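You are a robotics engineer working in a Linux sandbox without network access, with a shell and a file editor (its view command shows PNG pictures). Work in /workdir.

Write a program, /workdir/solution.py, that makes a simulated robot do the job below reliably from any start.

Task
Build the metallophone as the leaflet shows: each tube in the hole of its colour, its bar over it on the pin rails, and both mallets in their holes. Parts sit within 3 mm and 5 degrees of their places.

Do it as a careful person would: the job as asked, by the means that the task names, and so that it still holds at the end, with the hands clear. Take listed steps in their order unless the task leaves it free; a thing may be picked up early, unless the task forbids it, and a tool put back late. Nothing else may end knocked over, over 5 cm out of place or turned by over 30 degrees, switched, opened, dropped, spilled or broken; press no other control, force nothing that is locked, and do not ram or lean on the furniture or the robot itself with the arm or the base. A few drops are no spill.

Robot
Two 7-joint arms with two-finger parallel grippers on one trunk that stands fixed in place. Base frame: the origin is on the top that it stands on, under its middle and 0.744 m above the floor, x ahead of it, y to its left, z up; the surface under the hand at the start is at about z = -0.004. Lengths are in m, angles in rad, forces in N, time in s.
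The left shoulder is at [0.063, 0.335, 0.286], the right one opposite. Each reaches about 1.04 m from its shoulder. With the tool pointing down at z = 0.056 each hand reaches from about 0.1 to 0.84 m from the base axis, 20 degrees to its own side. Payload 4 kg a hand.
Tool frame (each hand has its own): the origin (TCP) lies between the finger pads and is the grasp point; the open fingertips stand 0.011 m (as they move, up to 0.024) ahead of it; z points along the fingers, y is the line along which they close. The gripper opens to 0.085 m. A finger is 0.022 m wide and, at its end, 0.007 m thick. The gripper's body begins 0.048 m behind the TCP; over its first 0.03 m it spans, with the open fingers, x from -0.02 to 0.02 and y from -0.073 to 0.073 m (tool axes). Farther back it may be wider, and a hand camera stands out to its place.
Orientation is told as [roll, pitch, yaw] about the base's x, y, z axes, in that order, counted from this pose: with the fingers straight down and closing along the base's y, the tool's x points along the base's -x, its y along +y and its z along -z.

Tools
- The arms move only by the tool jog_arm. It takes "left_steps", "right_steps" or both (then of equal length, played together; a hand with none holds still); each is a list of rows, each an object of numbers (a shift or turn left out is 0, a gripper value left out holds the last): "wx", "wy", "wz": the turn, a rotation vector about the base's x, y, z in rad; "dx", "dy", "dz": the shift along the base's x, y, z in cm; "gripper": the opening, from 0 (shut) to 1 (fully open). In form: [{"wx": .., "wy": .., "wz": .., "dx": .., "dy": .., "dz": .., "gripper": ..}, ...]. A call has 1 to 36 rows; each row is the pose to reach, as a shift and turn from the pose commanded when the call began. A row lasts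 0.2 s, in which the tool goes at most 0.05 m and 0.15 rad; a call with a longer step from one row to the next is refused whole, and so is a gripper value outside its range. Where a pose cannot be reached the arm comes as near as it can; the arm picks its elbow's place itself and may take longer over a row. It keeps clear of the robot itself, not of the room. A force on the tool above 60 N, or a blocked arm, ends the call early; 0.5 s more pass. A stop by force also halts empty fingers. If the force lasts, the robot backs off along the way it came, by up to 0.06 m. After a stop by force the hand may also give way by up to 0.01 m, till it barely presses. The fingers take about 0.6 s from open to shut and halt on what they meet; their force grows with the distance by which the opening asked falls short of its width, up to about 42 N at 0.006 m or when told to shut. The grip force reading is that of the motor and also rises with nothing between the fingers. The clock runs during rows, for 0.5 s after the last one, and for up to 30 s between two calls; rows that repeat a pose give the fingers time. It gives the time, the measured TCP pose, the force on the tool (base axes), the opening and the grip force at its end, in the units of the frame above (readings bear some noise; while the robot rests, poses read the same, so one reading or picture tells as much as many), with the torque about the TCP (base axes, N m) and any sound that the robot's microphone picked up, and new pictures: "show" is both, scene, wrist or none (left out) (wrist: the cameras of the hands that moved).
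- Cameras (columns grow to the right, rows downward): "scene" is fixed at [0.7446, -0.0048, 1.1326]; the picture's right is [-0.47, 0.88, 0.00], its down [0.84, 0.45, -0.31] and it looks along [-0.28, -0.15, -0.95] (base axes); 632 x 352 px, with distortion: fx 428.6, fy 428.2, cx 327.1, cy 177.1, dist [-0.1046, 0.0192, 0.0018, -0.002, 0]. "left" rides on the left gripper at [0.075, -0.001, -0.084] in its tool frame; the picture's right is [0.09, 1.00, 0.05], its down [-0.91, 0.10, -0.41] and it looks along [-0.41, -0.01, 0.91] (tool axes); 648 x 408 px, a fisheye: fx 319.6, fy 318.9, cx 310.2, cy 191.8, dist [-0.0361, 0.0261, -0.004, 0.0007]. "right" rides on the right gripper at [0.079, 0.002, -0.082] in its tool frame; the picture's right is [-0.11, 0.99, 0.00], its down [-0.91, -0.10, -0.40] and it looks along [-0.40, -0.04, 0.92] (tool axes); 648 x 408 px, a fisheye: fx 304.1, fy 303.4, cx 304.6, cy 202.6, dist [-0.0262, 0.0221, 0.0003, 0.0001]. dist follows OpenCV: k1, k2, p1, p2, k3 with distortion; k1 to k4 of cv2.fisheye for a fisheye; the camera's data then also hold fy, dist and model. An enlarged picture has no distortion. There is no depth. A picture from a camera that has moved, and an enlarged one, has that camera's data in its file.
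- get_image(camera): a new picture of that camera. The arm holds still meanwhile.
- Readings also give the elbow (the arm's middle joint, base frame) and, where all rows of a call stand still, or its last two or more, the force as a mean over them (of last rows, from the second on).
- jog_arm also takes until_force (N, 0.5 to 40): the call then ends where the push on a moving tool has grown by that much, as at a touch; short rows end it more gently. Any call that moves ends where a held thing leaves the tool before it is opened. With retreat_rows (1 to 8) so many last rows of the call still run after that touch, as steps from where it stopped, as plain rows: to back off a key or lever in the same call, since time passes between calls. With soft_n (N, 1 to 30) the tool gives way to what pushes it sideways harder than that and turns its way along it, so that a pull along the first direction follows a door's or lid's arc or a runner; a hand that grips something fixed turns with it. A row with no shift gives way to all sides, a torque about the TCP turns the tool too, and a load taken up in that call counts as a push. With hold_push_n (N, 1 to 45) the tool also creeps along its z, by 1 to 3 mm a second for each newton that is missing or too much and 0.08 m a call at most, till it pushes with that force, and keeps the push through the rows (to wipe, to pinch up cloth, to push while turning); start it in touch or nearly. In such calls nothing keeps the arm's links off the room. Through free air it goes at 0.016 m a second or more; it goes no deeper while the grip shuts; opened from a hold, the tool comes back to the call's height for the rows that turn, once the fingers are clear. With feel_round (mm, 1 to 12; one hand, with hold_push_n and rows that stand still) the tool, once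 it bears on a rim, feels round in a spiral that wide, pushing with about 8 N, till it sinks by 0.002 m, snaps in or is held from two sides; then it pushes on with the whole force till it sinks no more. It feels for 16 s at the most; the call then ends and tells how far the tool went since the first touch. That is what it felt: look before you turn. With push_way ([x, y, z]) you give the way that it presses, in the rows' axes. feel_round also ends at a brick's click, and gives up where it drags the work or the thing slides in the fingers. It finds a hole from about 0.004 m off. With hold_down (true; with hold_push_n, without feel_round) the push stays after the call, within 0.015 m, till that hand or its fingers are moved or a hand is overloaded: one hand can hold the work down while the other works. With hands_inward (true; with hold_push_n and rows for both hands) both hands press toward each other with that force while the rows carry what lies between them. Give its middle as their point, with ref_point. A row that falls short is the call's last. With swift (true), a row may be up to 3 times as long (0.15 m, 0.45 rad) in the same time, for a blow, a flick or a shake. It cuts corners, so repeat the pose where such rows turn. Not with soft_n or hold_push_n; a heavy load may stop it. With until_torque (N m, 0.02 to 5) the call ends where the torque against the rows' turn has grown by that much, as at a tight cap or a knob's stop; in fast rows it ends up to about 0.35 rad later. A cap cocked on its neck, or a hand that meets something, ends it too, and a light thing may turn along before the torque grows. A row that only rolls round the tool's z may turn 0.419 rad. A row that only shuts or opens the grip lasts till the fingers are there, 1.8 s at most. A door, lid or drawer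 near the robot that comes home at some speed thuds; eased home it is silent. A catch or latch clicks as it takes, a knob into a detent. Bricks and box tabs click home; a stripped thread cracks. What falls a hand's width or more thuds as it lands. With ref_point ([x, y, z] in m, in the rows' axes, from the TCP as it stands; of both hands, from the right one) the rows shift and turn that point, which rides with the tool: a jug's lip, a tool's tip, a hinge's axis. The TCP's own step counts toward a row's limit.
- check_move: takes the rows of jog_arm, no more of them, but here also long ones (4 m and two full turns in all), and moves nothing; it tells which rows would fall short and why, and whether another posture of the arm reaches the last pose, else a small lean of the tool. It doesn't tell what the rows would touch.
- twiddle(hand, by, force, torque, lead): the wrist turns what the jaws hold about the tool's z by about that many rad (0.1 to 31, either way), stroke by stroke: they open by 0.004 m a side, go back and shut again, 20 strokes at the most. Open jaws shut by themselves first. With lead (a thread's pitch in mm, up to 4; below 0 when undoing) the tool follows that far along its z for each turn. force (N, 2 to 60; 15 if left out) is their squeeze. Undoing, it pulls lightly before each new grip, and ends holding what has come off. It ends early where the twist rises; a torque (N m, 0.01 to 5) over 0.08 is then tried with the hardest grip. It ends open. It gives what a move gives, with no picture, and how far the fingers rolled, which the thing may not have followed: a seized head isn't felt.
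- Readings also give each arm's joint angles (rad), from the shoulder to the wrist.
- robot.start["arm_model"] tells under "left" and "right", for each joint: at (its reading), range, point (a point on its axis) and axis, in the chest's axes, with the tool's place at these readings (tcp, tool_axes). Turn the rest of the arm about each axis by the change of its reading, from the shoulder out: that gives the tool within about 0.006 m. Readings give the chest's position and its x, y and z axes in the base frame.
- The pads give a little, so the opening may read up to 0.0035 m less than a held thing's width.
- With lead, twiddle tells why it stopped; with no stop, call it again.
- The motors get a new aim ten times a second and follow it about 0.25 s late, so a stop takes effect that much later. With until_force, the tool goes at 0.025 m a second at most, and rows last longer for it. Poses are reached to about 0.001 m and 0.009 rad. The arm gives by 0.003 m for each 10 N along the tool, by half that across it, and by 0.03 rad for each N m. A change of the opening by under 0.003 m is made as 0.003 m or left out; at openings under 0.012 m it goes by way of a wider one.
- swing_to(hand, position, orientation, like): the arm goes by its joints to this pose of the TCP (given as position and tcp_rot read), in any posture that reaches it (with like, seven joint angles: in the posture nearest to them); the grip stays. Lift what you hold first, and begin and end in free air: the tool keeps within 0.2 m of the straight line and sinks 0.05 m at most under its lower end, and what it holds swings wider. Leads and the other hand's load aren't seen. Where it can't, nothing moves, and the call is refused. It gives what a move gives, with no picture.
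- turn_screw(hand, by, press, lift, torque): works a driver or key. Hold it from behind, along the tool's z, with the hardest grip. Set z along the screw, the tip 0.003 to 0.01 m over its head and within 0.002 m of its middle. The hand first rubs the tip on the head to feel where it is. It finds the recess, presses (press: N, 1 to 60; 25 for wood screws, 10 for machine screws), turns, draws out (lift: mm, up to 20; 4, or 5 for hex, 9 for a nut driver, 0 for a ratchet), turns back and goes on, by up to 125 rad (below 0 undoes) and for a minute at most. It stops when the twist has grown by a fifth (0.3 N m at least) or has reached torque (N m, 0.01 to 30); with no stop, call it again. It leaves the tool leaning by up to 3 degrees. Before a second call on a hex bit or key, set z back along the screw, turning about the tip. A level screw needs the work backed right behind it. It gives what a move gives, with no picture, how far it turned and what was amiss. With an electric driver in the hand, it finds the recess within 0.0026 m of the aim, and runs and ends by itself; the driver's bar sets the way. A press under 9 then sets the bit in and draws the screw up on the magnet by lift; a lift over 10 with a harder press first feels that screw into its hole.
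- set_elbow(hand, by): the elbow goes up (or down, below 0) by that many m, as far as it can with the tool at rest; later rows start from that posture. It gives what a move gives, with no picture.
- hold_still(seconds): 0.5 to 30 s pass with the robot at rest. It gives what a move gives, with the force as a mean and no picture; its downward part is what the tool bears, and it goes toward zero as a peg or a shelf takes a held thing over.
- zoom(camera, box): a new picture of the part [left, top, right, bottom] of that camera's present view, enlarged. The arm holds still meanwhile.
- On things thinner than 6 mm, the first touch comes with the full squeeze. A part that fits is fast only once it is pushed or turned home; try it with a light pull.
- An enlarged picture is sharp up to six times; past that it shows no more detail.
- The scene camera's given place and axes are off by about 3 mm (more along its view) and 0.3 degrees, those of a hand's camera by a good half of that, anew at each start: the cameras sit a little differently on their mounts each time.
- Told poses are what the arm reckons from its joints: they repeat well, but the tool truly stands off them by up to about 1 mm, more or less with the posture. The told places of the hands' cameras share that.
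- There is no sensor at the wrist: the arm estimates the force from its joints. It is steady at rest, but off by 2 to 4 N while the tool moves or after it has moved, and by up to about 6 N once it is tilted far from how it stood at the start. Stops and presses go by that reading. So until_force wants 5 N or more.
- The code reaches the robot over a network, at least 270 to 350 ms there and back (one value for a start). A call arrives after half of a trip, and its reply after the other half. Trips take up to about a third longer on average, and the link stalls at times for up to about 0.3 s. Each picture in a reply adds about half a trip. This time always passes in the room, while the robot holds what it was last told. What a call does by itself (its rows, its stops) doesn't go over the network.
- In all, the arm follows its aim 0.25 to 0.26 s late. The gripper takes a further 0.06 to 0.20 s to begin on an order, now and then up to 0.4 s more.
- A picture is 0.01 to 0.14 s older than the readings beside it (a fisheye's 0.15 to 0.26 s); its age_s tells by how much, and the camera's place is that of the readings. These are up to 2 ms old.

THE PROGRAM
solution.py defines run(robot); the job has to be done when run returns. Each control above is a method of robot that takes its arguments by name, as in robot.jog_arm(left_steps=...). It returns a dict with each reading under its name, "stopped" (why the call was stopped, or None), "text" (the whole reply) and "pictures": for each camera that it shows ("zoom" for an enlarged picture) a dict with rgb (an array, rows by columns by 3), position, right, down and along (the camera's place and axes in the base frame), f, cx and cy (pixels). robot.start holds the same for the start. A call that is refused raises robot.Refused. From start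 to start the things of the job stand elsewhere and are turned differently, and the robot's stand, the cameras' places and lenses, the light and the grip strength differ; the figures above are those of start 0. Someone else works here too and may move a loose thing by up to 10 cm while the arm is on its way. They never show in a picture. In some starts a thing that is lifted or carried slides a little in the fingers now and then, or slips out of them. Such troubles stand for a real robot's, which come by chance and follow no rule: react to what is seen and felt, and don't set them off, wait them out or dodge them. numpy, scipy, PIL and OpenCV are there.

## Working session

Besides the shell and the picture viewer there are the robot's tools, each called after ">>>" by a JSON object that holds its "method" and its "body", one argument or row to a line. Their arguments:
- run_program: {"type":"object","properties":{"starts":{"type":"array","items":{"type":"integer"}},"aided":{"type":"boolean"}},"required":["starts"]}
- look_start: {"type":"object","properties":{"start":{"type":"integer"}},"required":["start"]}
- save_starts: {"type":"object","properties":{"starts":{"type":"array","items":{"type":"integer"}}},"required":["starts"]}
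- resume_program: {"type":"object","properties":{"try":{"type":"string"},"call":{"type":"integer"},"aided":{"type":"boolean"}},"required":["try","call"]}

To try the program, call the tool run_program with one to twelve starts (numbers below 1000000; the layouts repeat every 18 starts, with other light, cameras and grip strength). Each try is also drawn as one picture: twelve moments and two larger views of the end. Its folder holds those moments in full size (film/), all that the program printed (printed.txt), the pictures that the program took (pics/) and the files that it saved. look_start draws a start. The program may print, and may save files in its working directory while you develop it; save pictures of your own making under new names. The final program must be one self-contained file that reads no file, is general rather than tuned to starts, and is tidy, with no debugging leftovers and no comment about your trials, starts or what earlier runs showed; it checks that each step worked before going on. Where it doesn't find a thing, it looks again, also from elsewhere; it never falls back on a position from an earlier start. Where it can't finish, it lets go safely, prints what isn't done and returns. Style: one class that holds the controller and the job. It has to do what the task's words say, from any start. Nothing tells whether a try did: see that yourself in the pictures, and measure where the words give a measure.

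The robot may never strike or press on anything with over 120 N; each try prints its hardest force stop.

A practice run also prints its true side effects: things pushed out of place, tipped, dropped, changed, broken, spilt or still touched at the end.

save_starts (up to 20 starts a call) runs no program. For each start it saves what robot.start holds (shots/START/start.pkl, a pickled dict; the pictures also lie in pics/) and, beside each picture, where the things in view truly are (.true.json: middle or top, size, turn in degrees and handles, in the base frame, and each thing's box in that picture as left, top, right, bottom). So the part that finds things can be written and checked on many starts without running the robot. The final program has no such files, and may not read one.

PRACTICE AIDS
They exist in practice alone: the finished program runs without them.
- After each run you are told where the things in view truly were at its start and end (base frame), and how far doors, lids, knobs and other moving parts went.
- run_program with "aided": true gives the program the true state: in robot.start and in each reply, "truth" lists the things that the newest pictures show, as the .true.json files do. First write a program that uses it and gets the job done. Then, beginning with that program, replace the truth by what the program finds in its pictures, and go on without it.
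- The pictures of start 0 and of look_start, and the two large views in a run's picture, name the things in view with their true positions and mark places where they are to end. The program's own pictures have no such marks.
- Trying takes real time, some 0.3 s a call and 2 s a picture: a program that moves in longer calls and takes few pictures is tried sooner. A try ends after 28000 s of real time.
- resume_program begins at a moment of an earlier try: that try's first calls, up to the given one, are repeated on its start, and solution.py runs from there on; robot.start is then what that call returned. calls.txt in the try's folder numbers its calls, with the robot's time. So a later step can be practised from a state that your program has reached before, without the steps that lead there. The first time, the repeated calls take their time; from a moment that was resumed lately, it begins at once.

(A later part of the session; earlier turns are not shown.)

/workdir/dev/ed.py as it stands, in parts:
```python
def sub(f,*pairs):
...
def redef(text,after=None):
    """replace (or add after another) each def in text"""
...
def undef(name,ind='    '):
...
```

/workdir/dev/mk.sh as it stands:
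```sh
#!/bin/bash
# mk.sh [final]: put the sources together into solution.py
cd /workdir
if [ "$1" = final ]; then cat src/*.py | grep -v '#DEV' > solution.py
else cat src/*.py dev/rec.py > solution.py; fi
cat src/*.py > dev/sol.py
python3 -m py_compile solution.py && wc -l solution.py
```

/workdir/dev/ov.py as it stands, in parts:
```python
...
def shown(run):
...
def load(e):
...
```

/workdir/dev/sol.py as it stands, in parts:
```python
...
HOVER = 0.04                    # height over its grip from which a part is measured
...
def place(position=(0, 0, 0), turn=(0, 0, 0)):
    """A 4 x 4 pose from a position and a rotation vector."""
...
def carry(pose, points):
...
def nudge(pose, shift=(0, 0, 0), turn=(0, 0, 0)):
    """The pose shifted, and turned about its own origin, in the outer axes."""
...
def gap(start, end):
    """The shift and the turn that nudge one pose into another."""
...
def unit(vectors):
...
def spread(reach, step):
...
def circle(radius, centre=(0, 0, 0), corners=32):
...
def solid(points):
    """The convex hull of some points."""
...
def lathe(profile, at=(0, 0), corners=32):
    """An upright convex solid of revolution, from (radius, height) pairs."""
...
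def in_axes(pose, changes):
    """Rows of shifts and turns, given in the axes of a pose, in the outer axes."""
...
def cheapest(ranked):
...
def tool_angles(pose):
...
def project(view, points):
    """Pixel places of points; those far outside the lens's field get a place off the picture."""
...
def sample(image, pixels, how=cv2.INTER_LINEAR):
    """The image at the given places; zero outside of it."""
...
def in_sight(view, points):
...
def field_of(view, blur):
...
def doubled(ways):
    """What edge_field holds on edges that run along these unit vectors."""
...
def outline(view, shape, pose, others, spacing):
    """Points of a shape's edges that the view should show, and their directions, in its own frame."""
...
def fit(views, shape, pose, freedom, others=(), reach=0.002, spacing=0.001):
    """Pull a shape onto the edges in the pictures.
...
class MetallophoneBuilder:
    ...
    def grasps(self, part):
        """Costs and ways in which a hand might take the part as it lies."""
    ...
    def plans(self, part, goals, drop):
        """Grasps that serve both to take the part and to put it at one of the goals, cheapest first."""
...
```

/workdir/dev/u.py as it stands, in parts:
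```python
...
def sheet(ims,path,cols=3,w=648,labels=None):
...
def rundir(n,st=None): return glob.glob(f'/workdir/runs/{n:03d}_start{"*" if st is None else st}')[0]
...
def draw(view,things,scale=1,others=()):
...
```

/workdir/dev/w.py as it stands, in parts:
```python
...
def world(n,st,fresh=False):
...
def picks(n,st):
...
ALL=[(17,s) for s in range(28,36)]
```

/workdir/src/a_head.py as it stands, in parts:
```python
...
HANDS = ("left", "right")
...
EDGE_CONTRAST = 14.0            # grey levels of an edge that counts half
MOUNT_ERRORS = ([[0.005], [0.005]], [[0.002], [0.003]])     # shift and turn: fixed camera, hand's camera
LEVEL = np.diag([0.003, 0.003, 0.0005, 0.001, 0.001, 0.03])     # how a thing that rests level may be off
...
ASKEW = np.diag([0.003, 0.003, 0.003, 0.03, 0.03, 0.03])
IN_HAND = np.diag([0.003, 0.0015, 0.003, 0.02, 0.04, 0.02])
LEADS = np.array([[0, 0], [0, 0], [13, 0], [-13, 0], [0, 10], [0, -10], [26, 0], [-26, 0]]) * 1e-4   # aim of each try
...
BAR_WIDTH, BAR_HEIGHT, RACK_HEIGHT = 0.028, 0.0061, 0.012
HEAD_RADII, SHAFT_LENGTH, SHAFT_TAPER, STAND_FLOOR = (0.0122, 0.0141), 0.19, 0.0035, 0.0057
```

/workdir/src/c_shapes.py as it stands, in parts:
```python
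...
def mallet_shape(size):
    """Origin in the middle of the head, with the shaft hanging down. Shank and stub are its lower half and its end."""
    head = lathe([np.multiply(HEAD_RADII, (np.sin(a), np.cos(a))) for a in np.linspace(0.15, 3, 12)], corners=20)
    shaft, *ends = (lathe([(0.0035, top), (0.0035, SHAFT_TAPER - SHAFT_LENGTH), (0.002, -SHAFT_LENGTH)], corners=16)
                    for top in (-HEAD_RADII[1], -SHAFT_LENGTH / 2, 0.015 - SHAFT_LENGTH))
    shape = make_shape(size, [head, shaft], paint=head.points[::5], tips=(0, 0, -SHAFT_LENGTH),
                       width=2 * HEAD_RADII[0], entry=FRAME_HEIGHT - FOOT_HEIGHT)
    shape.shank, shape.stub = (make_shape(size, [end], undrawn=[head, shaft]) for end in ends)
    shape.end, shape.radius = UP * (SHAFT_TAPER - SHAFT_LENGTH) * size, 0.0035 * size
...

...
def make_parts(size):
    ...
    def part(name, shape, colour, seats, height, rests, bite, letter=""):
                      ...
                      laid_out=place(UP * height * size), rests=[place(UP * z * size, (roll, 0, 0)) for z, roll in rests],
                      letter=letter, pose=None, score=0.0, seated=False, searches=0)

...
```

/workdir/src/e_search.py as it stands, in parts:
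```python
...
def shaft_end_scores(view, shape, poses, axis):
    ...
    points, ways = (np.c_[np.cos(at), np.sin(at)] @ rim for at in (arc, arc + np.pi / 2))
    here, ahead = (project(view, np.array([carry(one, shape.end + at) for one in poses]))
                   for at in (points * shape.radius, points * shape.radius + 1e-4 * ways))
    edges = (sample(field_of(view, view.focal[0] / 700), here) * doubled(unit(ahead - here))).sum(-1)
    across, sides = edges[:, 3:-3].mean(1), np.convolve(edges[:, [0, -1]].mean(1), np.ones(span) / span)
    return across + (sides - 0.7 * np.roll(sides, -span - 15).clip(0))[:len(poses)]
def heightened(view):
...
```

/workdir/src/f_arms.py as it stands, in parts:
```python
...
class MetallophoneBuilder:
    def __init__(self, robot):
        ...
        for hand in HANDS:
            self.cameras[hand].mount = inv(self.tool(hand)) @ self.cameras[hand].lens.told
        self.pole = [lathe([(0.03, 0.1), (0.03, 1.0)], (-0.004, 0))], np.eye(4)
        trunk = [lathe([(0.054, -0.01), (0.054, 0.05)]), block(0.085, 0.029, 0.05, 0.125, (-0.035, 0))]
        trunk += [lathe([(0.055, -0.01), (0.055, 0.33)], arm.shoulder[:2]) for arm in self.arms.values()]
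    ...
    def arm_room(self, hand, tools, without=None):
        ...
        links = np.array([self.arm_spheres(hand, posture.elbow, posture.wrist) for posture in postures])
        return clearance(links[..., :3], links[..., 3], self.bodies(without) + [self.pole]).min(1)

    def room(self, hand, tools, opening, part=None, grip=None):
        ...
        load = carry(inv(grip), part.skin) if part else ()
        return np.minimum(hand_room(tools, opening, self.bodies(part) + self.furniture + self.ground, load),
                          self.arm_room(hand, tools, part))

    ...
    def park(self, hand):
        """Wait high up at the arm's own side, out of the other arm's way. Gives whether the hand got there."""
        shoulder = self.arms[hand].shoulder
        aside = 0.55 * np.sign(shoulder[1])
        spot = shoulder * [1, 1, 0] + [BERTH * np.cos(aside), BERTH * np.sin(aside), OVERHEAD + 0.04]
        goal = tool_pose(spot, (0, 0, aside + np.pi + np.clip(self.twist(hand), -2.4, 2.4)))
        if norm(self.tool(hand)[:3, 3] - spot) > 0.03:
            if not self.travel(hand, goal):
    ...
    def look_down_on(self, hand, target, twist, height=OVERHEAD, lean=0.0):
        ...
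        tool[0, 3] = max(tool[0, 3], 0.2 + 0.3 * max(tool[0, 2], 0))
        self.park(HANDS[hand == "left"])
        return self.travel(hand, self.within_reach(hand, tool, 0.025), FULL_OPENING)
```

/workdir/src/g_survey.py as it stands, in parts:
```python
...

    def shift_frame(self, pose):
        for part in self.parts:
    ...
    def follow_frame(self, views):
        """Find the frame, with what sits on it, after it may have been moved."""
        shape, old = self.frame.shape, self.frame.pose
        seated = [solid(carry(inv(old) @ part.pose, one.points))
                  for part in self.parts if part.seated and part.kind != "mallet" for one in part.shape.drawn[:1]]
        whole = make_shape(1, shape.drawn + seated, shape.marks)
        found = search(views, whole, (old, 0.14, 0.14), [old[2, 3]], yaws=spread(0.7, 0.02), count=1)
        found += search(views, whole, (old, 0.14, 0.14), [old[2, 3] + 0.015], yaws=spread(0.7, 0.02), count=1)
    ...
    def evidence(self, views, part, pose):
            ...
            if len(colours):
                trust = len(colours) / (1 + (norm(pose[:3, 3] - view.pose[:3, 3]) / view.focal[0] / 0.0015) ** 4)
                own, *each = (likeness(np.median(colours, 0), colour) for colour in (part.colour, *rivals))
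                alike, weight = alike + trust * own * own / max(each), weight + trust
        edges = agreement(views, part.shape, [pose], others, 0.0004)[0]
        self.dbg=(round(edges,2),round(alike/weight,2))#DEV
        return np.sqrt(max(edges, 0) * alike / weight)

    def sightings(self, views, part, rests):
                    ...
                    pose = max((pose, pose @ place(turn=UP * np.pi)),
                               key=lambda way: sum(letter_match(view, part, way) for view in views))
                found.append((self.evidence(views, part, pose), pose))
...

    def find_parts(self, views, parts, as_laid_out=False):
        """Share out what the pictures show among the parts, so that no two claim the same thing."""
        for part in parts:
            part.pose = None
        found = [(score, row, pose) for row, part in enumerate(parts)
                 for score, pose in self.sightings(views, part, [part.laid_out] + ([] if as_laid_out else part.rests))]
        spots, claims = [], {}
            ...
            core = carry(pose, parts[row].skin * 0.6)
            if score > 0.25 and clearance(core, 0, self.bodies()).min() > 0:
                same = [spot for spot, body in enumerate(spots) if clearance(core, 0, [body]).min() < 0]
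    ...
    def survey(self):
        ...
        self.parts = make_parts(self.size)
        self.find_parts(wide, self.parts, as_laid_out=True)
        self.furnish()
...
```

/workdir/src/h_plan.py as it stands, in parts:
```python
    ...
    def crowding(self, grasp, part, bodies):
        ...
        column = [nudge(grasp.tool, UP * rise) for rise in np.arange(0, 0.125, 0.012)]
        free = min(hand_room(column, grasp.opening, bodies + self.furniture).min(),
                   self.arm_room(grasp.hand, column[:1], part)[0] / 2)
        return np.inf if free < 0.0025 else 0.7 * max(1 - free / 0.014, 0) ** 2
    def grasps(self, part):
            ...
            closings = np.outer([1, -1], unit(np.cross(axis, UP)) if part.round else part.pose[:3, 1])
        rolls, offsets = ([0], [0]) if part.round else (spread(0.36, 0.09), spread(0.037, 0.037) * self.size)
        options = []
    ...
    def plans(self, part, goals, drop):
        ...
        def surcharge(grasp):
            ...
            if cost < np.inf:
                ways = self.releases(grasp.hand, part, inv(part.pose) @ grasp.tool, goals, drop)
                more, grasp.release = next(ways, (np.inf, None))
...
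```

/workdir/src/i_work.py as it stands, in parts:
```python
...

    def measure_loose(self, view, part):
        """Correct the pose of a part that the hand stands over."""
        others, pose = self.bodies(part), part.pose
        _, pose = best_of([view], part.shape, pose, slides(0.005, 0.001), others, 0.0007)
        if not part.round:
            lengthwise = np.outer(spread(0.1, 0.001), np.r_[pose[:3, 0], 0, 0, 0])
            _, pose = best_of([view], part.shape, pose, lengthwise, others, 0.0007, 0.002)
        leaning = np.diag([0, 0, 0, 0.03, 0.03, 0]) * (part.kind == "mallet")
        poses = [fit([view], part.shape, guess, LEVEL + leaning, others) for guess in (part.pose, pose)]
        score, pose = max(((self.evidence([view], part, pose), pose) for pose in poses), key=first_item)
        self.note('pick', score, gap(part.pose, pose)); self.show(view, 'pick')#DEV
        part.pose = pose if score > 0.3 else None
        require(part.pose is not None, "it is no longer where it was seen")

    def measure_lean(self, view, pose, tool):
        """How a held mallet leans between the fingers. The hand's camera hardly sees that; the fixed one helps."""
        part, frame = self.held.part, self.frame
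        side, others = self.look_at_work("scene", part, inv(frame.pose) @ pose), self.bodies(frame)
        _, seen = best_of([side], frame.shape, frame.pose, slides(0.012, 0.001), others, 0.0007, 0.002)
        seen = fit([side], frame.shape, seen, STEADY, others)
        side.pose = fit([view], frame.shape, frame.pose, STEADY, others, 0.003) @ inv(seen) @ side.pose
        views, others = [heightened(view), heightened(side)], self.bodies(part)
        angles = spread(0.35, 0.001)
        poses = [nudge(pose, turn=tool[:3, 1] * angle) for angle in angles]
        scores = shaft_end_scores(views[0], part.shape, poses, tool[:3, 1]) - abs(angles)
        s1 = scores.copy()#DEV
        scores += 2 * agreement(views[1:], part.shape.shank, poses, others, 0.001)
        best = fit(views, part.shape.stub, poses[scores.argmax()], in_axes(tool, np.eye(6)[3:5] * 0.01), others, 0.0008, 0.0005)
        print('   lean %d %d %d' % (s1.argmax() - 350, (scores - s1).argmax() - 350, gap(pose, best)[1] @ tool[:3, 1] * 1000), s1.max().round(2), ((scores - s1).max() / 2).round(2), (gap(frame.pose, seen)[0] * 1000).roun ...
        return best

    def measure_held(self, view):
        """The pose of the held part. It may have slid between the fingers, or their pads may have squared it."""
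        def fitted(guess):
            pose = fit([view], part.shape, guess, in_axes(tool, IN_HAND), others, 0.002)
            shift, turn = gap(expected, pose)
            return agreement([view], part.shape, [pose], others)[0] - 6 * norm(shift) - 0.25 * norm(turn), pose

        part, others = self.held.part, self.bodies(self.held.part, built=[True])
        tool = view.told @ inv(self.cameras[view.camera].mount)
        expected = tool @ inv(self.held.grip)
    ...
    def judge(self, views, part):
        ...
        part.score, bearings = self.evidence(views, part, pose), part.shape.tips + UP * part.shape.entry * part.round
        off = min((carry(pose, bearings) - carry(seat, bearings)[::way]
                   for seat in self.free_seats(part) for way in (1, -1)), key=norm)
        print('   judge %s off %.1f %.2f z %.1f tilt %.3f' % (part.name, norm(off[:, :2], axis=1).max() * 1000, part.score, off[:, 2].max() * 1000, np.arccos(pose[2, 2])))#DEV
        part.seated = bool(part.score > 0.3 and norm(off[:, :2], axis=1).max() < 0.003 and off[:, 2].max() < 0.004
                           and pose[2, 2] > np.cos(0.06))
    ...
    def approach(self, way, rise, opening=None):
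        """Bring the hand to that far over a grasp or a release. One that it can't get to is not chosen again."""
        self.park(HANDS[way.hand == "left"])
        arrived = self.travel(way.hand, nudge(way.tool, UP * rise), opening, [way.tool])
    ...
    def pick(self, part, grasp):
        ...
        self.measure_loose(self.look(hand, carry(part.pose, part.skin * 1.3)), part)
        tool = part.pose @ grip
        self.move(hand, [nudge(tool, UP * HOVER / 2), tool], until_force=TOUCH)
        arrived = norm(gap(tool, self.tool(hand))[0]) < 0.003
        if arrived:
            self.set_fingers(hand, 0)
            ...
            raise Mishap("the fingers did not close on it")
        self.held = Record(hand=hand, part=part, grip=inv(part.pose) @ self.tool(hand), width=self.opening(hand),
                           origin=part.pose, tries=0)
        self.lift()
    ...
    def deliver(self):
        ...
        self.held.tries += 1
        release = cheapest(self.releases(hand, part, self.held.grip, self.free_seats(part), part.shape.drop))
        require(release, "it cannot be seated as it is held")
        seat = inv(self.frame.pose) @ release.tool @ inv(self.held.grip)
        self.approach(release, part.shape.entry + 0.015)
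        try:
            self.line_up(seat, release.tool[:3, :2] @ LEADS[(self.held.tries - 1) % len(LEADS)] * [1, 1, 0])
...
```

```bash
cd /workdir/dev && cp -r ../src ../src_017 && cat > e1.py <<'EOF'
from ed import *
sub('a_head.py','IN_HAND = np.diag([0.003, 0.0015, 0.003, 0.02, 0.04, 0.02])','''IN_HAND = np.diag([0.003, 0.0015, 0.004, 0.02, 0.04, 0.02])
SCATTER = np.random.default_rng(0).normal(size=(2000, 6)) * (0.3 + abs(np.linspace(-2, 2, 2000)))[:, None]''')
redef('''
def edge_support(view, points, ways, poses, slack):
    """How well an edge shows at each of a shape's points (-1 to 1), give or take the slack, for some like poses."""
    field = field_of(view, slack * view.focal[0] / norm(poses[0, :3, 3] - view.pose[:3, 3]))
    here, ahead = (project(view, at @ poses[:, :3, :3].transpose(0, 2, 1) + poses[:, None, :3, 3])
                   for at in (points, points + 1e-4 * ways))
    return (sample(field, here) * doubled(unit(ahead - here))).sum(-1)

def agreement(views, shape, poses, others=(), slack=0.0, spacing=0.002):
    """For each of some like poses, how well the shape's edges show (0 to 1)."""
    total, count = np.zeros(len(poses)), 0
    for view in views:
        points, ways = outline(view, shape, poses[len(poses) // 2], others, spacing)
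        if len(points) >= 8:
            total += np.concatenate([edge_support(view, points, ways, some, slack).sum(1)
                                     for some in np.array_split(poses, len(poses) // 500 + 1)])
            count += len(points)
    return total / max(count, 16)

def completeness(views, shape, pose, axis, others):
    """Like agreement, but low unless the edges along, aslant and across one of the shape's axes all show."""
    totals, counts = np.zeros(3), np.zeros(3)
    for view in views:
        points, ways = outline(view, shape, pose, others, 0.002)
        if len(points) >= 8:
            groups, trust = np.digitize(abs(ways[:, axis]), [0.2, 0.95]), sharpness(view, pose)
            totals += trust * np.bincount(groups, edge_support(view, points, ways, pose[None], 0.0004)[0], 3)
            counts += trust * np.bincount(groups, minlength=3)
    overall = totals.sum() / max(counts.sum(), 16)
    return np.cbrt(((totals + 3 * overall) / (counts + 3)).clip(0).prod())

def sharpness(view, pose):
    """From 1 where a picture shows fine detail down to 0 where it is too coarse to count."""
    return 1 / (1 + (norm(pose[:3, 3] - view.pose[:3, 3]) / view.focal[0] / 0.0015) ** 4)
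''','outline')
redef('''
def explore(views, shape, expected, freedom, others=()):
    """Like fit, but it starts from many poses, so that it doesn't settle on the wrong edges. Gives score and pose."""
    def merit(pose):
        shift, turn = gap(expected, pose)
        return agreement(views, shape, [pose], others, 0.0002, 0.005)[0] - 4 * norm(shift) - 0.25 * norm(turn)

    best = fit(views, shape, expected, freedom, others, 0.002, 0.003)
    for share in (1, 0.5, 0.5):
        if merit(best) < 0.8:
            poses = [nudge(best, change[:3], change[3:]) for change in share * SCATTER @ freedom]
            likeliest = np.argsort(-agreement(views, shape, poses, others, 0.0008, 0.008))[:8]
            best = max(best, *(fit(views, shape, poses[at], freedom, others, 0.0015, 0.003) for at in likeliest), key=merit)
    best = fit(views, shape, best, freedom, others, 0.001)
    return merit(best), best
''','best_of')
sub('e_search.py','''    here, ahead = (project(view, np.array([carry(one, shape.end + at) for one in poses]))
                   for at in (points * shape.radius, points * shape.radius + 1e-4 * ways))
    edges = (sample(field_of(view, view.focal[0] / 700), here) * doubled(unit(ahead - here))).sum(-1)
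''','''    edges = edge_support(view, shape.end + points * shape.radius, ways, np.array(poses), 0.00016)
''')
sub('c_shapes.py','''    shaft, *ends = (lathe([(0.0035, top), (0.0035, SHAFT_TAPER - SHAFT_LENGTH), (0.002, -SHAFT_LENGTH)], corners=16)
                    for top in (-HEAD_RADII[1], -SHAFT_LENGTH / 2, 0.015 - SHAFT_LENGTH))''','''    shaft, stub = (lathe([(0.0035, top), (0.0035, SHAFT_TAPER - SHAFT_LENGTH), (0.002, -SHAFT_LENGTH)], corners=16)
                   for top in (-HEAD_RADII[1], 0.015 - SHAFT_LENGTH))''',
'shape.shank, shape.stub = (make_shape(size, [end], undrawn=[head, shaft]) for end in ends)','shape.stub = make_shape(size, [stub], undrawn=[head, shaft])',
'Shank and stub are its lower half and its end.','The stub is its lower end.',
'seated=False, searches=0)','seated=False, seat=None, searches=0, doubted=[])')
redef('''
def grip_on(part, tool):
    """The tool's pose on a part once the fingers have closed. Their pads turn a rail nearly square."""
    across = part.pose[:3, 1] * np.sign(part.pose[:3, 1] @ tool[:3, 1])
    return inv(nudge(part.pose, turn=0.8 * np.cross(across, tool[:3, 1]) * (part.kind == "rail"))) @ tool
''','hand_room')
# ---- arms
sub('f_arms.py','''            self.cameras[hand].mount = inv(self.tool(hand)) @ self.cameras[hand].lens.told
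''','''            self.cameras[hand].mount = inv(self.tool(hand)) @ self.cameras[hand].lens.told
            self.arms[other_than(hand)].neighbour = self.parked_arm(hand)
''','''        shoulder = self.arms[hand].shoulder
        aside = 0.55 * np.sign(shoulder[1])
        spot = shoulder * [1, 1, 0] + [BERTH * np.cos(aside), BERTH * np.sin(aside), OVERHEAD + 0.04]
        goal = tool_pose(spot, (0, 0, aside + np.pi + np.clip(self.twist(hand), -2.4, 2.4)))
''','''        goal = self.parking_pose(hand)
        spot = goal[:3, 3]
''','self.park(HANDS[hand == "left"])','self.park(other_than(hand))',
'self.bodies(without) + [self.pole])','self.bodies(without) + [self.pole, self.arms[hand].neighbour])',
'''        return np.minimum(hand_room(tools, opening, self.bodies(part) + self.furniture + self.ground, load),
                          self.arm_room(hand, tools, part))''','''        bodies = self.bodies(part) + self.furniture + self.ground + [self.arms[hand].neighbour]
        return np.minimum(hand_room(tools, opening, bodies, load), self.arm_room(hand, tools, part))''')
redef('''
def other_than(hand):
    return HANDS[hand == "left"]
''','require')
redef('''
    def parking_pose(self, hand):
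        """High up at the arm's own side, out of the other arm's way."""
        shoulder = self.arms[hand].shoulder
        aside = 0.55 * np.sign(shoulder[1])
        spot = shoulder * [1, 1, 0] + [BERTH * np.cos(aside), BERTH * np.sin(aside), OVERHEAD + 0.04]
        return tool_pose(spot, (0, 0, aside + np.pi + np.clip(self.twist(hand), -2.4, 2.4)))

    def parked_arm(self, hand):
        """The body that a parked arm is for the other one."""
        tool, shoulder = self.parking_pose(hand), self.arms[hand].shoulder
        elbow = self.posture(hand, tool).elbow + UP * 0.05
        upper = solid(np.vstack([circle(0.06, shoulder), circle(0.06, elbow)]))
        return [lathe([(0.06, 0), (0.06, shoulder[2])], shoulder[:2]), upper,
                lathe([(0.1, tool[2, 3] - 0.02), (0.1, elbow[2])], tool[:2, 3])], np.eye(4)

    def bodies(self, *without, built=(True, False)):
        """The known things; built picks the frame with what sits on it, the others, or both."""
        things = [(self.frame, True), (self.leaflet, False), *((part, part.seated) for part in self.parts)]
        return [(thing.shape.solids, thing.pose) for thing, on_frame in things if on_frame in built
                and all(thing is not one for one in (None, *without)) and thing.pose is not None]
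''','swing')
sub('h_plan.py','bodies + self.furniture).min(),','bodies + self.furniture + [self.arms[grasp.hand].neighbour]).min(),',
'inv(part.pose) @ grasp.tool, goals','grip_on(part, grasp.tool), goals',
'''        part.pose = None
        raise Mishap("neither''','''        self.doubt(part)
        raise Mishap("neither''')
# ---- survey
sub('g_survey.py','''                trust = len(colours) / (1 + (norm(pose[:3, 3] - view.pose[:3, 3]) / view.focal[0] / 0.0015) ** 4)
''','''                trust = len(colours) * sharpness(view, pose)
''','''        edges = agreement(views, part.shape, [pose], others, 0.0004)[0]
''','''        edges = completeness(views, part.shape, pose, 2 if part.round else 0, others)
''','np.sqrt(max(edges, 0) * alike / weight)','np.sqrt(edges * alike / weight)',
'''        shape, old = self.frame.shape, self.frame.pose
        seated = [solid(carry(inv(old) @ part.pose, one.points))
                  for part in self.parts if part.seated and part.kind != "mallet" for one in part.shape.drawn[:1]]
        whole = make_shape(1, shape.drawn + seated, shape.marks)
''','''        old, whole = self.frame.pose, self.assembly([part for part in self.parts if part.seated and part.kind != "mallet"])
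''')
redef('''
    def assembly(self, parts):
        """The frame and some of the parts that sit on it, as one shape."""
        seated = [solid(carry(part.seat, one.points)) for part in parts for one in part.shape.drawn]
        return make_shape(1, self.frame.shape.drawn + seated, self.frame.shape.marks)
''','shift_frame')
redef('''
    def sightings(self, views, part, rests, floors):
        """Scores and poses at which the part may rest in one of these ways, so high over the table."""
        others, found = self.bodies(part), []
        for rest in rests:
            attitude = nudge(rest, -rest[:3, 3])
            radius = norm(carry(attitude, part.skin)[:, :2], axis=1).max()
            yaws = np.arange(0, np.pi * (1 if abs(rest[2, 2]) > 0.9 else 2), 0.005 / radius)
            for _, pose in search(views, part.shape, (self.frame.pose, 0.65, 0.35), self.table + rest[2, 3] + floors,
                                  part.colour, attitude, [0] if part.round and abs(rest[2, 2]) > 0.9 else yaws, others, count=4):
                if floors.any():
                    nearest = sorted(views, key=lambda view: -sharpness(view, pose) * in_sight(view, pose[None, :3, 3])[0])
                    _, pose = explore(nearest[:5], part.shape, pose, FALLEN, others)
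                else:
                    pose = fit(views, part.shape, pose, LEVEL, others, 0.003, 0.002)
                doubts = sum(norm(pose[:3, 3] - spot) < 0.008 for spot in part.doubted)
                found.append((self.evidence(views, part, pose) * 0.9 ** doubts, letter_upright(views, part, pose)))
        return found

    @staticmethod
    def doubt(part):
        """The part is not as it was thought to be, and has to be looked for."""
        part.doubted.append(part.pose[:3, 3])
        part.pose = None

    def look_around(self):
        """Look the whole table over again, and find what is lost or has been moved: on the table, then on other things."""
        views, _ = self.fly_over()
        self.follow_frame(views)
        lost = [part for part in self.parts if not part.seated
                and (part.pose is None or self.evidence(views, part, part.pose) < max(0.85 * part.score, SURE))]
        self.find_parts(views, lost, np.zeros(1))
        self.find_parts(views, [part for part in lost if part.pose is None or part.score < SURE], np.zeros(1),
                        np.arange(0.005, 0.035, 0.007), FRAME_HEIGHT * self.size + np.arange(0, 0.04, 0.007))
        self.furnish()
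''')
sub('g_survey.py','''    def find_parts(self, views, parts, as_laid_out=False):
        """Share out what the pictures show among the parts, so that no two claim the same thing."""''','''    def find_parts(self, views, parts, *storeys, as_laid_out=False):
        """Share out what the pictures show among the parts, so that no two claim the same thing."""''',
'''        found = [(score, row, pose) for row, part in enumerate(parts)
                 for score, pose in self.sightings(views, part, [part.laid_out] + ([] if as_laid_out else part.rests))]''',
'''        found = [(score, row, pose) for (row, part), floors in product(enumerate(parts), storeys) for score, pose in
                 self.sightings(views, part, [part.laid_out] * (not floors.any()) + part.rests * (not as_laid_out), floors)]''',
'score > 0.25 and','score > 0.3 and',
'self.find_parts(wide, self.parts, as_laid_out=True)','self.find_parts(wide, self.parts, np.zeros(1), as_laid_out=True)')
sub('a_head.py','IN_HAND =','FALLEN = np.diag([0.004, 0.004, 0.004, 0.15, 0.15, 0.05])\nIN_HAND =','MOUNT_ERRORS =','SURE = 0.5                      # evidence from which a sighting is trusted\nMOUNT_ERRORS =')
redef('''
def letter_upright(views, part, pose):
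    """A bar's pose or that pose turned round, whichever shows its letter upright."""
    ways = (pose, pose @ place(turn=UP * np.pi))
    return max(ways, key=lambda way: sum(letter_match(view, part, way) for view in views if part.letter))
''','letter_match')
# ---- work
undef('measure_lean')
redef('''
    def measure_loose(self, view, part):
        """Correct the pose of a part that the hand stands over."""
        others, pose = self.bodies(part), part.pose
        _, pose = best_of([view], part.shape, pose, slides(0.005, 0.001), others, 0.0007)
        if not part.round:
            lengthwise = np.outer(spread(0.1, 0.001), np.r_[pose[:3, 0], 0, 0, 0])
            _, pose = best_of([view], part.shape, pose, lengthwise, others, 0.0007, 0.002)
        leaning = np.diag([0, 0, 0, 0.03, 0.03, 0]) * (part.kind == "mallet")
        poses = [fit([view], part.shape, guess, LEVEL + leaning, others) for guess in (part.pose, pose)]
        score, pose = max(((self.evidence([view], part, pose) - norm(gap(part.pose, pose)[0]), pose) for pose in poses),
                          key=first_item)
        self.note('pick', score, gap(part.pose, pose)); self.show(view, 'pick')#DEV
        if score < 0.3:
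            self.doubt(part)
            raise Mishap("it is no longer where it was seen")
        part.pose = letter_upright([view], part, pose)

    def measure_lean(self):
        """Find how the held mallet leans between the fingers, which only the end of its shaft tells.

        The hand holds that end before several backgrounds: it alone keeps its place in the pictures.
        """
        hand, part, views = self.held.hand, self.held.part, []
        start, pose = self.aim[hand], inv(self.held.grip)
        tip = carry(start @ pose, part.shape.tips[0])
        ray = unit(tip - self.camera_now(hand).pose[:3, 3])
        for background in carry(self.frame.pose, BACKGROUNDS * self.size):
            back = (self.frame.pose[2, 3] + 0.05 - background[2]) / ray[2]
            self.travel(hand, self.within_reach(hand, nudge(start, background + ray * back - tip), 0.005))
            self.check_grip()
            view = self.look(hand, carry(self.tool(hand) @ pose, np.vstack([part.skin, circle(0.05, part.shape.tips[0])])))
            view.pose = inv(self.tool(hand)) @ view.pose
            views.append(view)
        _, pose = best_of(views, part.shape, pose, in_axes(pose, slides(0, 0.0005, rise=0.015)), slack=0.0005, spacing=0.01)
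        pose = fit(views, part.shape, pose, np.vstack([IN_HAND[[1, 3]], in_axes(pose, IN_HAND[2:3])]))
        views, angles, axis = [heightened(view) for view in views], spread(0.25, 0.001), np.eye(3)[1]
        poses = [nudge(pose, turn=axis * angle) for angle in angles]
        scores = np.mean([shaft_end_scores(view, part.shape, poses, axis) for view in views], 0) - abs(angles)
        pose = fit(views, part.shape.stub, poses[scores.argmax()], np.eye(6)[3:5] * 0.01, (), 0.0008, 0.0005)
        print('   lean', scores.argmax() - 250, scores.max().round(2), [int((shaft_end_scores(v, part.shape, poses, axis) - abs(angles)).argmax() - 250) for v in views], *[(c * 1000).round(1) for c in gap(inv(self.held.grip), pose)]); part.pose = pose; [self.show(v, 'lean') for v in views]#DEV
        self.held.grip = inv(pose)

    def measure_held(self, view):
        """The tool's pose on the held part, which may have slid between the fingers. A mallet keeps its lean."""
        part, others = self.held.part, self.bodies(self.held.part, built=[True])
        tool = view.told @ inv(self.cameras[view.camera].mount)
        expected = tool @ inv(self.held.grip)
        freedom = in_axes(expected, np.diag([0, 0, 0.004, 0, 0, 0])) if part.kind == "mallet" else in_axes(tool, self.held.play)
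        score, pose = explore([view], part.shape, expected, freedom, others)
        self.note('held', score, [c @ tool[:3, :3] for c in gap(expected, pose)]); part.pose = pose; self.show(view, 'held')#DEV
        require(score > 0.35, "it does not show clearly in the fingers")
        part.pose = pose
        return inv(pose) @ tool

    def measure_frame(self, views):
        """Correct the pose of the frame with its rails. Gives whether the pictures show it about where it was."""
        rails = [part for part in self.parts if part.seated and part.kind == "rail"]
        shape, others = self.assembly(rails), self.bodies(self.frame, *rails)
        pose = fit(views, shape, self.frame.pose, STEADY, others, 0.003)
        score, pose = explore(views, shape, pose, STEADY, others)
        self.note('frame', score, gap(self.frame.pose, pose))#DEV
        if score > 0.4:
            self.shift_frame(pose)
        return score > 0.4
''')
sub('i_work.py','''        off = min((carry(pose, bearings) - carry(seat, bearings)[::way]
                   for seat in self.free_seats(part) for way in (1, -1)), key=norm)
''','''        seat = min(self.free_seats(part), key=lambda seat: norm(gap(seat, pose)[0]))
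        off = min((carry(pose, bearings) - carry(seat, bearings)[::way] for way in (1, -1)), key=norm)
        part.seat = inv(self.frame.pose) @ seat
''','self.park(HANDS[way.hand == "left"])','self.park(other_than(way.hand))',
'''        tool = part.pose @ grip
''','''        tool = part.pose @ grip
        shift, turn = gap(grasp.tool, tool)
        require(norm(shift) < 0.008 and norm(turn) < 0.15, "it lies otherwise than was thought")
''','''        self.held = Record(hand=hand, part=part, grip=inv(part.pose) @ self.tool(hand), width=self.opening(hand),
                           origin=part.pose, tries=0)''','''        self.held = Record(hand=hand, part=part, grip=grip_on(part, tool), width=self.opening(hand), origin=part.pose,
                           play=IN_HAND + np.diag([0, 0, 0, 0.2 * abs(tool[2, 1]), 0, 0]), tries=0)''',
'''        release = cheapest(self.releases(hand, part, self.held.grip, self.free_seats(part), part.shape.drop))
        require(release, "it cannot be seated as it is held")
        seat = inv(self.frame.pose) @ release.tool @ inv(self.held.grip)
        self.approach(release, part.shape.entry + 0.015)
''','''        release = self.bring_over_seat()
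        if part.kind == "mallet":
            self.measure_lean()
            release = self.bring_over_seat()
        seat = inv(self.frame.pose) @ release.tool @ inv(self.held.grip)
''')
redef('''
    def bring_over_seat(self):
        """Choose how the held part is to be seated, and take it there."""
        hand, part = self.held.hand, self.held.part
        release = cheapest(self.releases(hand, part, self.held.grip, self.free_seats(part), part.shape.drop))
        require(release, "it cannot be seated as it is held")
        self.approach(release, part.shape.entry + 0.015)
        return release
''','let_go')
redef('''
    def take_step(self, parts):
        """Seat the parts of one of the leaflet's steps and look them over. Gives whether all are in place."""
        for _ in range(3):
            for part in parts:
                self.install(part)
            if any(part.seated for part in parts):
                self.inspect([part for part in parts if part.seated])
            if all(part.seated for part in parts):
                return True
        return False

    def build(self):
        if not (self.survey() or self.survey()):
            print("Not done: the frame was not found, so nothing was built.")
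            return
        done = all(self.take_step(list(parts)) for _, parts in groupby(self.parts, lambda part: part.kind))
        for hand in HANDS:
            self.park(hand)
        missing = ", ".join(part.name for part in self.parts if not part.seated)
        print("The metallophone is built." if done else f"Not done: these are not in place: {missing}.")
''','install')
sub('a_head.py','HEAD_RADII, SHAFT','BACKGROUNDS = np.array([[0.13, 0.02, 0.025], [0.09, -0.02, 0.025], [0.06, 0.022, 0.025], [0.17, 0, 0]])   # plain spots\nHEAD_RADII, SHAFT')
EOF
python3 e1.py && ./mk.sh && grep -n "def doubt" -B2 -A5 ../src/g_survey.py
```

```text
1727 solution.py
176-        return found
177-
178:    def doubt(part):
179-        """The part is not as it was thought to be, and has to be looked for."""
180-        part.doubted.append(part.pose[:3, 3])
181-        part.pose = None
182-
183-    @staticmethod
```

```bash
cd /workdir/dev && python3 - <<'EOF'
from ed import *
sub('g_survey.py','    def doubt(part):','    @staticmethod\n    def doubt(part):')
s=open('../src/g_survey.py').read();i=s.index('part.pose = None\n\n    @staticmethod');print(repr(s[i:i+90]))
open('../src/g_survey.py','w').write(s.replace('part.pose = None\n\n    @staticmethod\n\n','part.pose = None\n\n'))
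EOF
./mk.sh; cat > t41.py <<'EOF'
from ov import *
import time
from multiprocessing import Pool
def seats(b):
    for p in b.parts:
        if p.seated: p.seat=min(p.seats,key=lambda s:norm((b.frame.pose@s-p.pose)[:3,3]))
def one(st):
    S=shown(rundir(17,st));out=[]
    for k in sorted(S):
        if S[k][2]=='held' and S[k][-1].endswith(('bar','mallet')) and (k%3==0 or(st==35 and S[k][-1]=='blue bar')):
            b,v,l=load(S[k]);seats(b);p=b.P[S[k][-1]];tips=carry(inv(b.frame.pose)@p.pose,p.shape.tips)
            rails=[q for q in b.parts if q.kind=='rail'];t=time.time()
            sh,o=b.assembly(rails),b.bodies(b.frame,*rails)
            q1=fit([v],sh,b.frame.pose,STEADY,o,.003);a1=agreement([v],sh,[q1],o,0.0002,0.005)[0];t1=time.time()-t
            a2,q2=explore([v],sh,q1,STEADY,o);t2=time.time()-t
            q0=fit([v],b.frame.shape,b.frame.pose,STEADY,b.bodies(b.frame),.003)
            d=lambda a,c:norm((carry(a,tips)-carry(c,tips))[:,:2],axis=1).max()*1000
            out.append((st,k,a1,a2,d(q1,q2),d(q0,q2),t1,t2))
    return out
if __name__=='__main__':
    R=np.array(sum(Pool(2).map(one,[28,30,31,32,33,34,35]),[]))
    print(np.percentile(R[:,2:],[0,10,50,90,100],axis=0).round(2));print(R[np.argsort(-R[:,4])[:6]].round(2))
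EOF
python3 t41.py
```

```text
'part.pose = None\n\n    @staticmethod\n\n    def look_around(self):\n        """Look the whole '
1726 solution.py
[[0.57 0.62 0.01 0.02 0.08 0.19]
 [0.73 0.73 0.03 0.13 0.09 0.24]
 [0.78 0.79 0.09 0.33 0.11 1.54]
 [0.85 0.85 0.19 0.79 0.12 1.8 ]
 [0.91 0.91 2.23 2.27 0.15 2.03]]
[[ 33.   624.     0.57   0.62   2.23   2.17   0.1    1.64]
 [ 28.   603.     0.75   0.74   0.56   0.3    0.12   1.93]
 [ 30.   408.     0.74   0.74   0.4    1.13   0.11   1.74]
 [ 33.   471.     0.64   0.69   0.37   0.72   0.09   1.37]
 [ 30.   567.     0.75   0.77   0.29   0.45   0.09   1.58]
 [ 35.   522.     0.73   0.75   0.26   0.85   0.09   1.43]]
```

```bash
cd /workdir/dev && cat > t42.py <<'EOF'
from t41 import *
S=shown(rundir(17,33));b,v,l=load(S[624]);seats(b)
rails=[q for q in b.parts if q.kind=='rail'];sh,o=b.assembly(rails),b.bodies(b.frame,*rails)
q1=fit([v],sh,b.frame.pose,STEADY,o,.003);a2,q2=explore([v],sh,q1,STEADY,o);print(l,gap(q1,q2))
sheet([draw(v,[(sh,q)],others=o) for q in(q1,q2)],'../v/s.png',2,640)
EOF
python3 t42.py
```

```text
624 held second mallet (array([0.0012, 0.0021, 0.002 ]), array([0.0001, 0.0025, 0.0012]))
```

View /workdir/v/s.png

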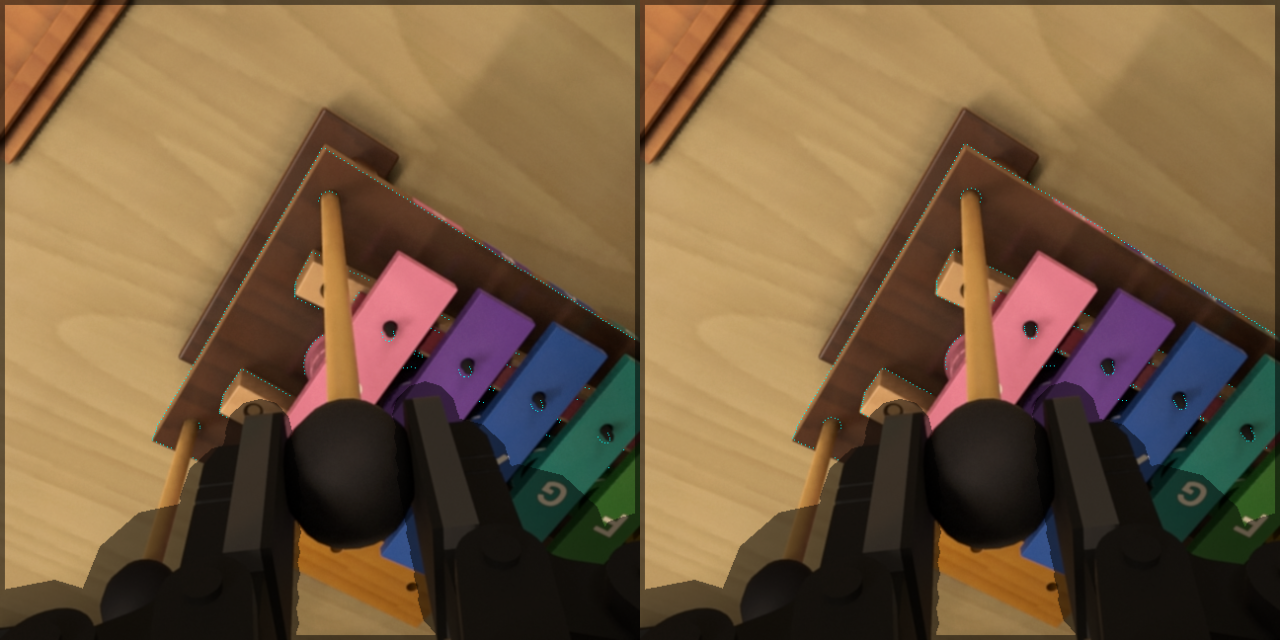

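```bash
cd /workdir/dev && python3 - <<'EOF'
from ed import *
sub('g_survey.py','''        seated = [solid(carry(part.seat, one.points)) for part in parts for one in part.shape.drawn]
        return make_shape(1, self.frame.shape.drawn + seated, self.frame.shape.marks)''','''        shape, seated = self.frame.shape, [solid(carry(part.seat, one.points)) for part in parts for one in part.shape.drawn]
        return make_shape(1, shape.drawn + seated, shape.marks + [shape.drawn[0].points[4:]])''',
'''"""The frame and some of the parts that sit on it, as one shape."""''','''"""The frame, the rim of its top face and some of the parts that sit on it, as one shape."""''')
sub('e_search.py','freedom, others=()):\n    """Like fit','freedom, others=(), enough=0.8):\n    """Like fit','merit(best) < 0.8','merit(best) < enough')
sub('i_work.py','explore(views, shape, pose, STEADY, others)','explore(views, shape, pose, STEADY, others, 0.68)')
EOF
./mk.sh; sed -i 's/STEADY,o);t2/STEADY,o,.68);t2/' t41.py; python3 t41.py | head -8
cat > t43.py <<'EOF'
from w import *
import time
from multiprocessing import Pool
def found(a):
    b=world(*a);T=picks(*a)
    with contextlib.redirect_stdout(io.StringIO()): b.find_parts(b.views,b.parts,np.zeros(1),as_laid_out=True)
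    b.furnish()
    corners = np.vstack([carry(pose, solids[0].points) for solids, pose in b.bodies(b.leaflet)]) * [1, 1, 0]
    b.work_area = [solid(np.vstack([corners - UP, corners + UP]))], np.eye(4)
    b.views=None;pickle.dump(b,open('/tmp/f_%d_%d.pkl'%a,'wb'))
    S=b.scores;r,c=linear_sum_assignment(-S);free=[j for j in range(S.shape[1]) if j not in c]
    m=[(S[i,j]-S[i,free].max(initial=0),b.parts[i].name,S[i,j]) for i,j in zip(r,c)]
    bad=[p.name for p in b.parts if p.pose is None or(p.name in T and p.kind in('tube','bar') and norm(T[p.name][:3,3]-p.pose[:3,3])>.004)]
    print(a,'bad',bad,'margin %.2f %s %.2f'%min(m),'lowest %.2f'%min(x[2] for x in m),flush=True)
    return b
def plan(a):
    b=pickle.load(open('/tmp/f_%d_%d.pkl'%a,'rb'));out=[];t=time.time()
    for p in b.parts:
        c,g=next(b.plans(p,b.free_seats(p),p.shape.drop),(None,None))
        if g is None: out.append(p.name+' NONE');p.pose=b.free_seats(p)[0]
        else:
            G=inv(p.pose)@g.tool;roll=np.arcsin(G[2,1]);pit=np.arcsin(G[2,0]);G=grip_on(p,g.tool);h=g.hand
            park=b.parking_pose(h);tw=b.posture(h,g.tool).twist
            if not b.route(h,park,b.posture(h,park).twist,nudge(g.tool,UP*HOVER),g.opening): out.append(p.name+' NOROUTE1')
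            if not b.route(h,nudge(g.tool,UP*(.05 if p.kind=='mallet' else .025)),tw,nudge(g.release.tool,UP*(p.shape.entry+.015)),p.shape.width,p,G): out.append(p.name+' NOROUTE2')
            p.pose=g.release.tool@inv(G)
            if c>1.2: out.append(f'{p.name} {c:.2f} {g.hand[0]} p{pit:.1f} r{roll:.2f} d{g.release.drop*1000:.0f}'+(' FLIP' if p.kind=='bar' and p.pose[:3,0]@b.frame.pose[:3,1]<0 else ''))
        p.seated=True
    print(a,round(time.time()-t),'; '.join(out),flush=True)
def one(a):
    if len(sys.argv)<2: found(a)
    plan(a)
if __name__=='__main__': Pool(2).map(one,ALL,1)
EOF
rm /tmp/w_*.pkl; python3 t43.py > t43.out 2>&1; cat t43.out
```

```text
1726 solution.py
[[0.65 0.65 0.01 0.02 0.08 0.19]
 [0.75 0.75 0.02 0.09 0.09 0.2 ]
 [0.8  0.8  0.08 0.35 0.1  0.24]
 [0.86 0.87 0.17 0.91 0.12 0.28]
 [0.91 0.91 1.79 2.49 0.14 1.76]]
[[ 33.   558.     0.65   0.65   1.79   1.82   0.11   1.76]
 [ 33.   624.     0.67   0.7    0.4    2.29   0.12   0.82]
 [ 30.   408.     0.72   0.69   0.39   0.97   0.11   0.25]
(17, 28) bad [] margin 0.28 green tube 0.59 lowest 0.59
(17, 29) bad [] margin 0.16 orange bar 0.51 lowest 0.51
(17, 28) 31 pink bar 1.53 r p-0.2 r0.27 d0
(17, 29) 40 yellow tube NOROUTE1; first rail NONE; yellow bar 1.29 l p-0.4 r0.00 d7
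(17, 30) bad [] margin 0.37 orange bar 0.68 lowest 0.53
(17, 31) bad [] margin 0.38 orange bar 0.76 lowest 0.60
(17, 30) 31 first rail 1.98 r p-0.0 r-0.36 d0
(17, 31) 22 first rail 1.69 r p0.0 r-0.36 d0
(17, 33) bad [] margin 0.41 orange bar 0.74 lowest 0.61
(17, 32) bad [] margin 0.30 orange bar 0.62 lowest 0.62
(17, 33) 21 orange bar 1.63 r p-0.4 r-0.00 d7
(17, 32) 30 pink tube 1.26 r p-0.4 r-0.00 d4
(17, 34) bad [] margin 0.62 teal bar 0.62 lowest 0.62
(17, 35) bad [] margin 0.36 yellow tube 0.71 lowest 0.61
(17, 34) 19 first rail 1.52 r p-0.0 r-0.27 d0
(17, 35) 22 second rail 1.48 r p-0.0 r0.27 d0; teal bar 1.21 r p-0.2 r0.09 d4; blue bar 1.81 r p-0.4 r0.27 d0
```

```bash
cd /workdir/dev && cat > t44.py <<'EOF'
from w import *
b=pickle.load(open('/tmp/f_17_29.pkl','rb'));P={p.name:p for p in b.parts}
for n in('yellow tube','green tube','first rail','second rail','first mallet'): print(n,P[n].pose[:3,3],(inv(b.frame.pose)@P[n].pose)[:3,3])
p=P['first rail']
for wo in([],[P['second rail']]):
  best={}
  for c,g in b.grasps(p):
    if c<3:
        column=[nudge(g.tool,UP*r) for r in np.arange(0,.125,.012)];r=round(abs(np.arcsin(g.tool[2,1])),1)
        if hand_room([g.tool],g.opening,b.ground)[0]>.0008: best[r]=max(best.get(r,-1),hand_room(column,g.opening,b.bodies(p,*wo)).min())
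  print({float(k):round(float(v)*1000,1) for k,v in best.items()})
p=P['yellow tube']
for i,(c,g) in enumerate(b.plans(p,b.free_seats(p),p.shape.drop)):
    h=g.hand;park=b.parking_pose(h)
    print(round(c,2),h,tool_angles(g.tool),g.tool[:3,2],bool(b.route(h,park,b.posture(h,park).twist,nudge(g.tool,UP*HOVER),g.opening)),b.room(h,[nudge(g.tool,UP*z) for z in(0.04,.1,.2,.3,.4)],g.opening))
    if i>5: break
EOF
python3 t44.py
```

```text
yellow tube [0.1683 0.2895 0.0576] [ 0.2819  0.1895 -0.0434]
green tube [0.1934 0.4759 0.0537] [ 0.4607  0.1311 -0.0473]
first rail [0.517  0.0998 0.0019] [ 0.0324 -0.1193 -0.0991]
second rail [0.5643 0.0952 0.0019] [ 0.0193 -0.165  -0.0991]
first mallet [0.2211 0.1168 0.2034] [0.1025 0.1686 0.1024]
{0.4: 1.9, 0.3: -2.0, 0.2: -10.2, 0.1: -9.3, 0.0: -10.6}
{0.4: 6.6, 0.3: -2.0, 0.2: -10.2, 0.1: -9.3, 0.0: -10.6}
0.53 right [-0.     -0.2     2.8798] [-0.1919  0.0514 -0.9801] False [ 0.0181  0.0181  0.0094  0.0022 -0.002 ]
0.54 right [-0.     -0.2    -3.1416] [-0.1987  0.     -0.9801] True [0.018  0.018  0.0104 0.0043 0.001 ]
0.54 right [-0.     -0.2    -2.8798] [-0.1919 -0.0514 -0.9801] True [ 0.0204  0.0204  0.013   0.0076 -0.0032]
0.55 right [-0.    -0.2   -2.618] [-0.1721 -0.0993 -0.9801] False [ 0.016   0.016   0.0097 -0.0048 -0.0185]
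0.69 right [-0.     -0.2     2.8798] [-0.1919  0.0514 -0.9801] False [ 0.0184  0.0184  0.0097  0.0025 -0.0018]
0.7 right [-0.     -0.2    -3.1416] [-0.1987  0.     -0.9801] True [0.0184 0.0184 0.0106 0.0045 0.0012]
0.7 right [-0.     -0.2    -2.8798] [-0.1919 -0.0514 -0.9801] True [ 0.0207  0.0207  0.0131  0.0077 -0.0031]
```

```bash
cd /workdir/dev && python3 - <<'EOF'
from ed import *
sub('h_plan.py','self.arm_room(grasp.hand, column[:1], part)[0] / 2','self.arm_room(grasp.hand, [grasp.tool, nudge(grasp.tool, UP * 0.25)], part).min() / 2','spread(0.36, 0.09)','spread(0.45, 0.09)')
redef('''
    def effort(self, part):
        """What the cheapest way to seat a part costs."""
        plans = () if part.seated or part.pose is None else self.plans(part, self.free_seats(part), part.shape.drop)
        return next((cost for cost, _ in plans), np.inf)
''','plans')
sub('i_work.py','''            for part in parts:
                self.install(part)''','''            for part in sorted(parts, key=self.effort) if len(parts[0].seats) > 1 else parts:
                self.install(part)''','''        """Seat the parts of one of the leaflet's steps and look them over. Gives whether all are in place."""''',
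'''        """Seat the parts of one of the leaflet's steps, of two like ones the handier first. Gives whether all sit."""''')
EOF
./mk.sh
```

```text
1731 solution.py
```

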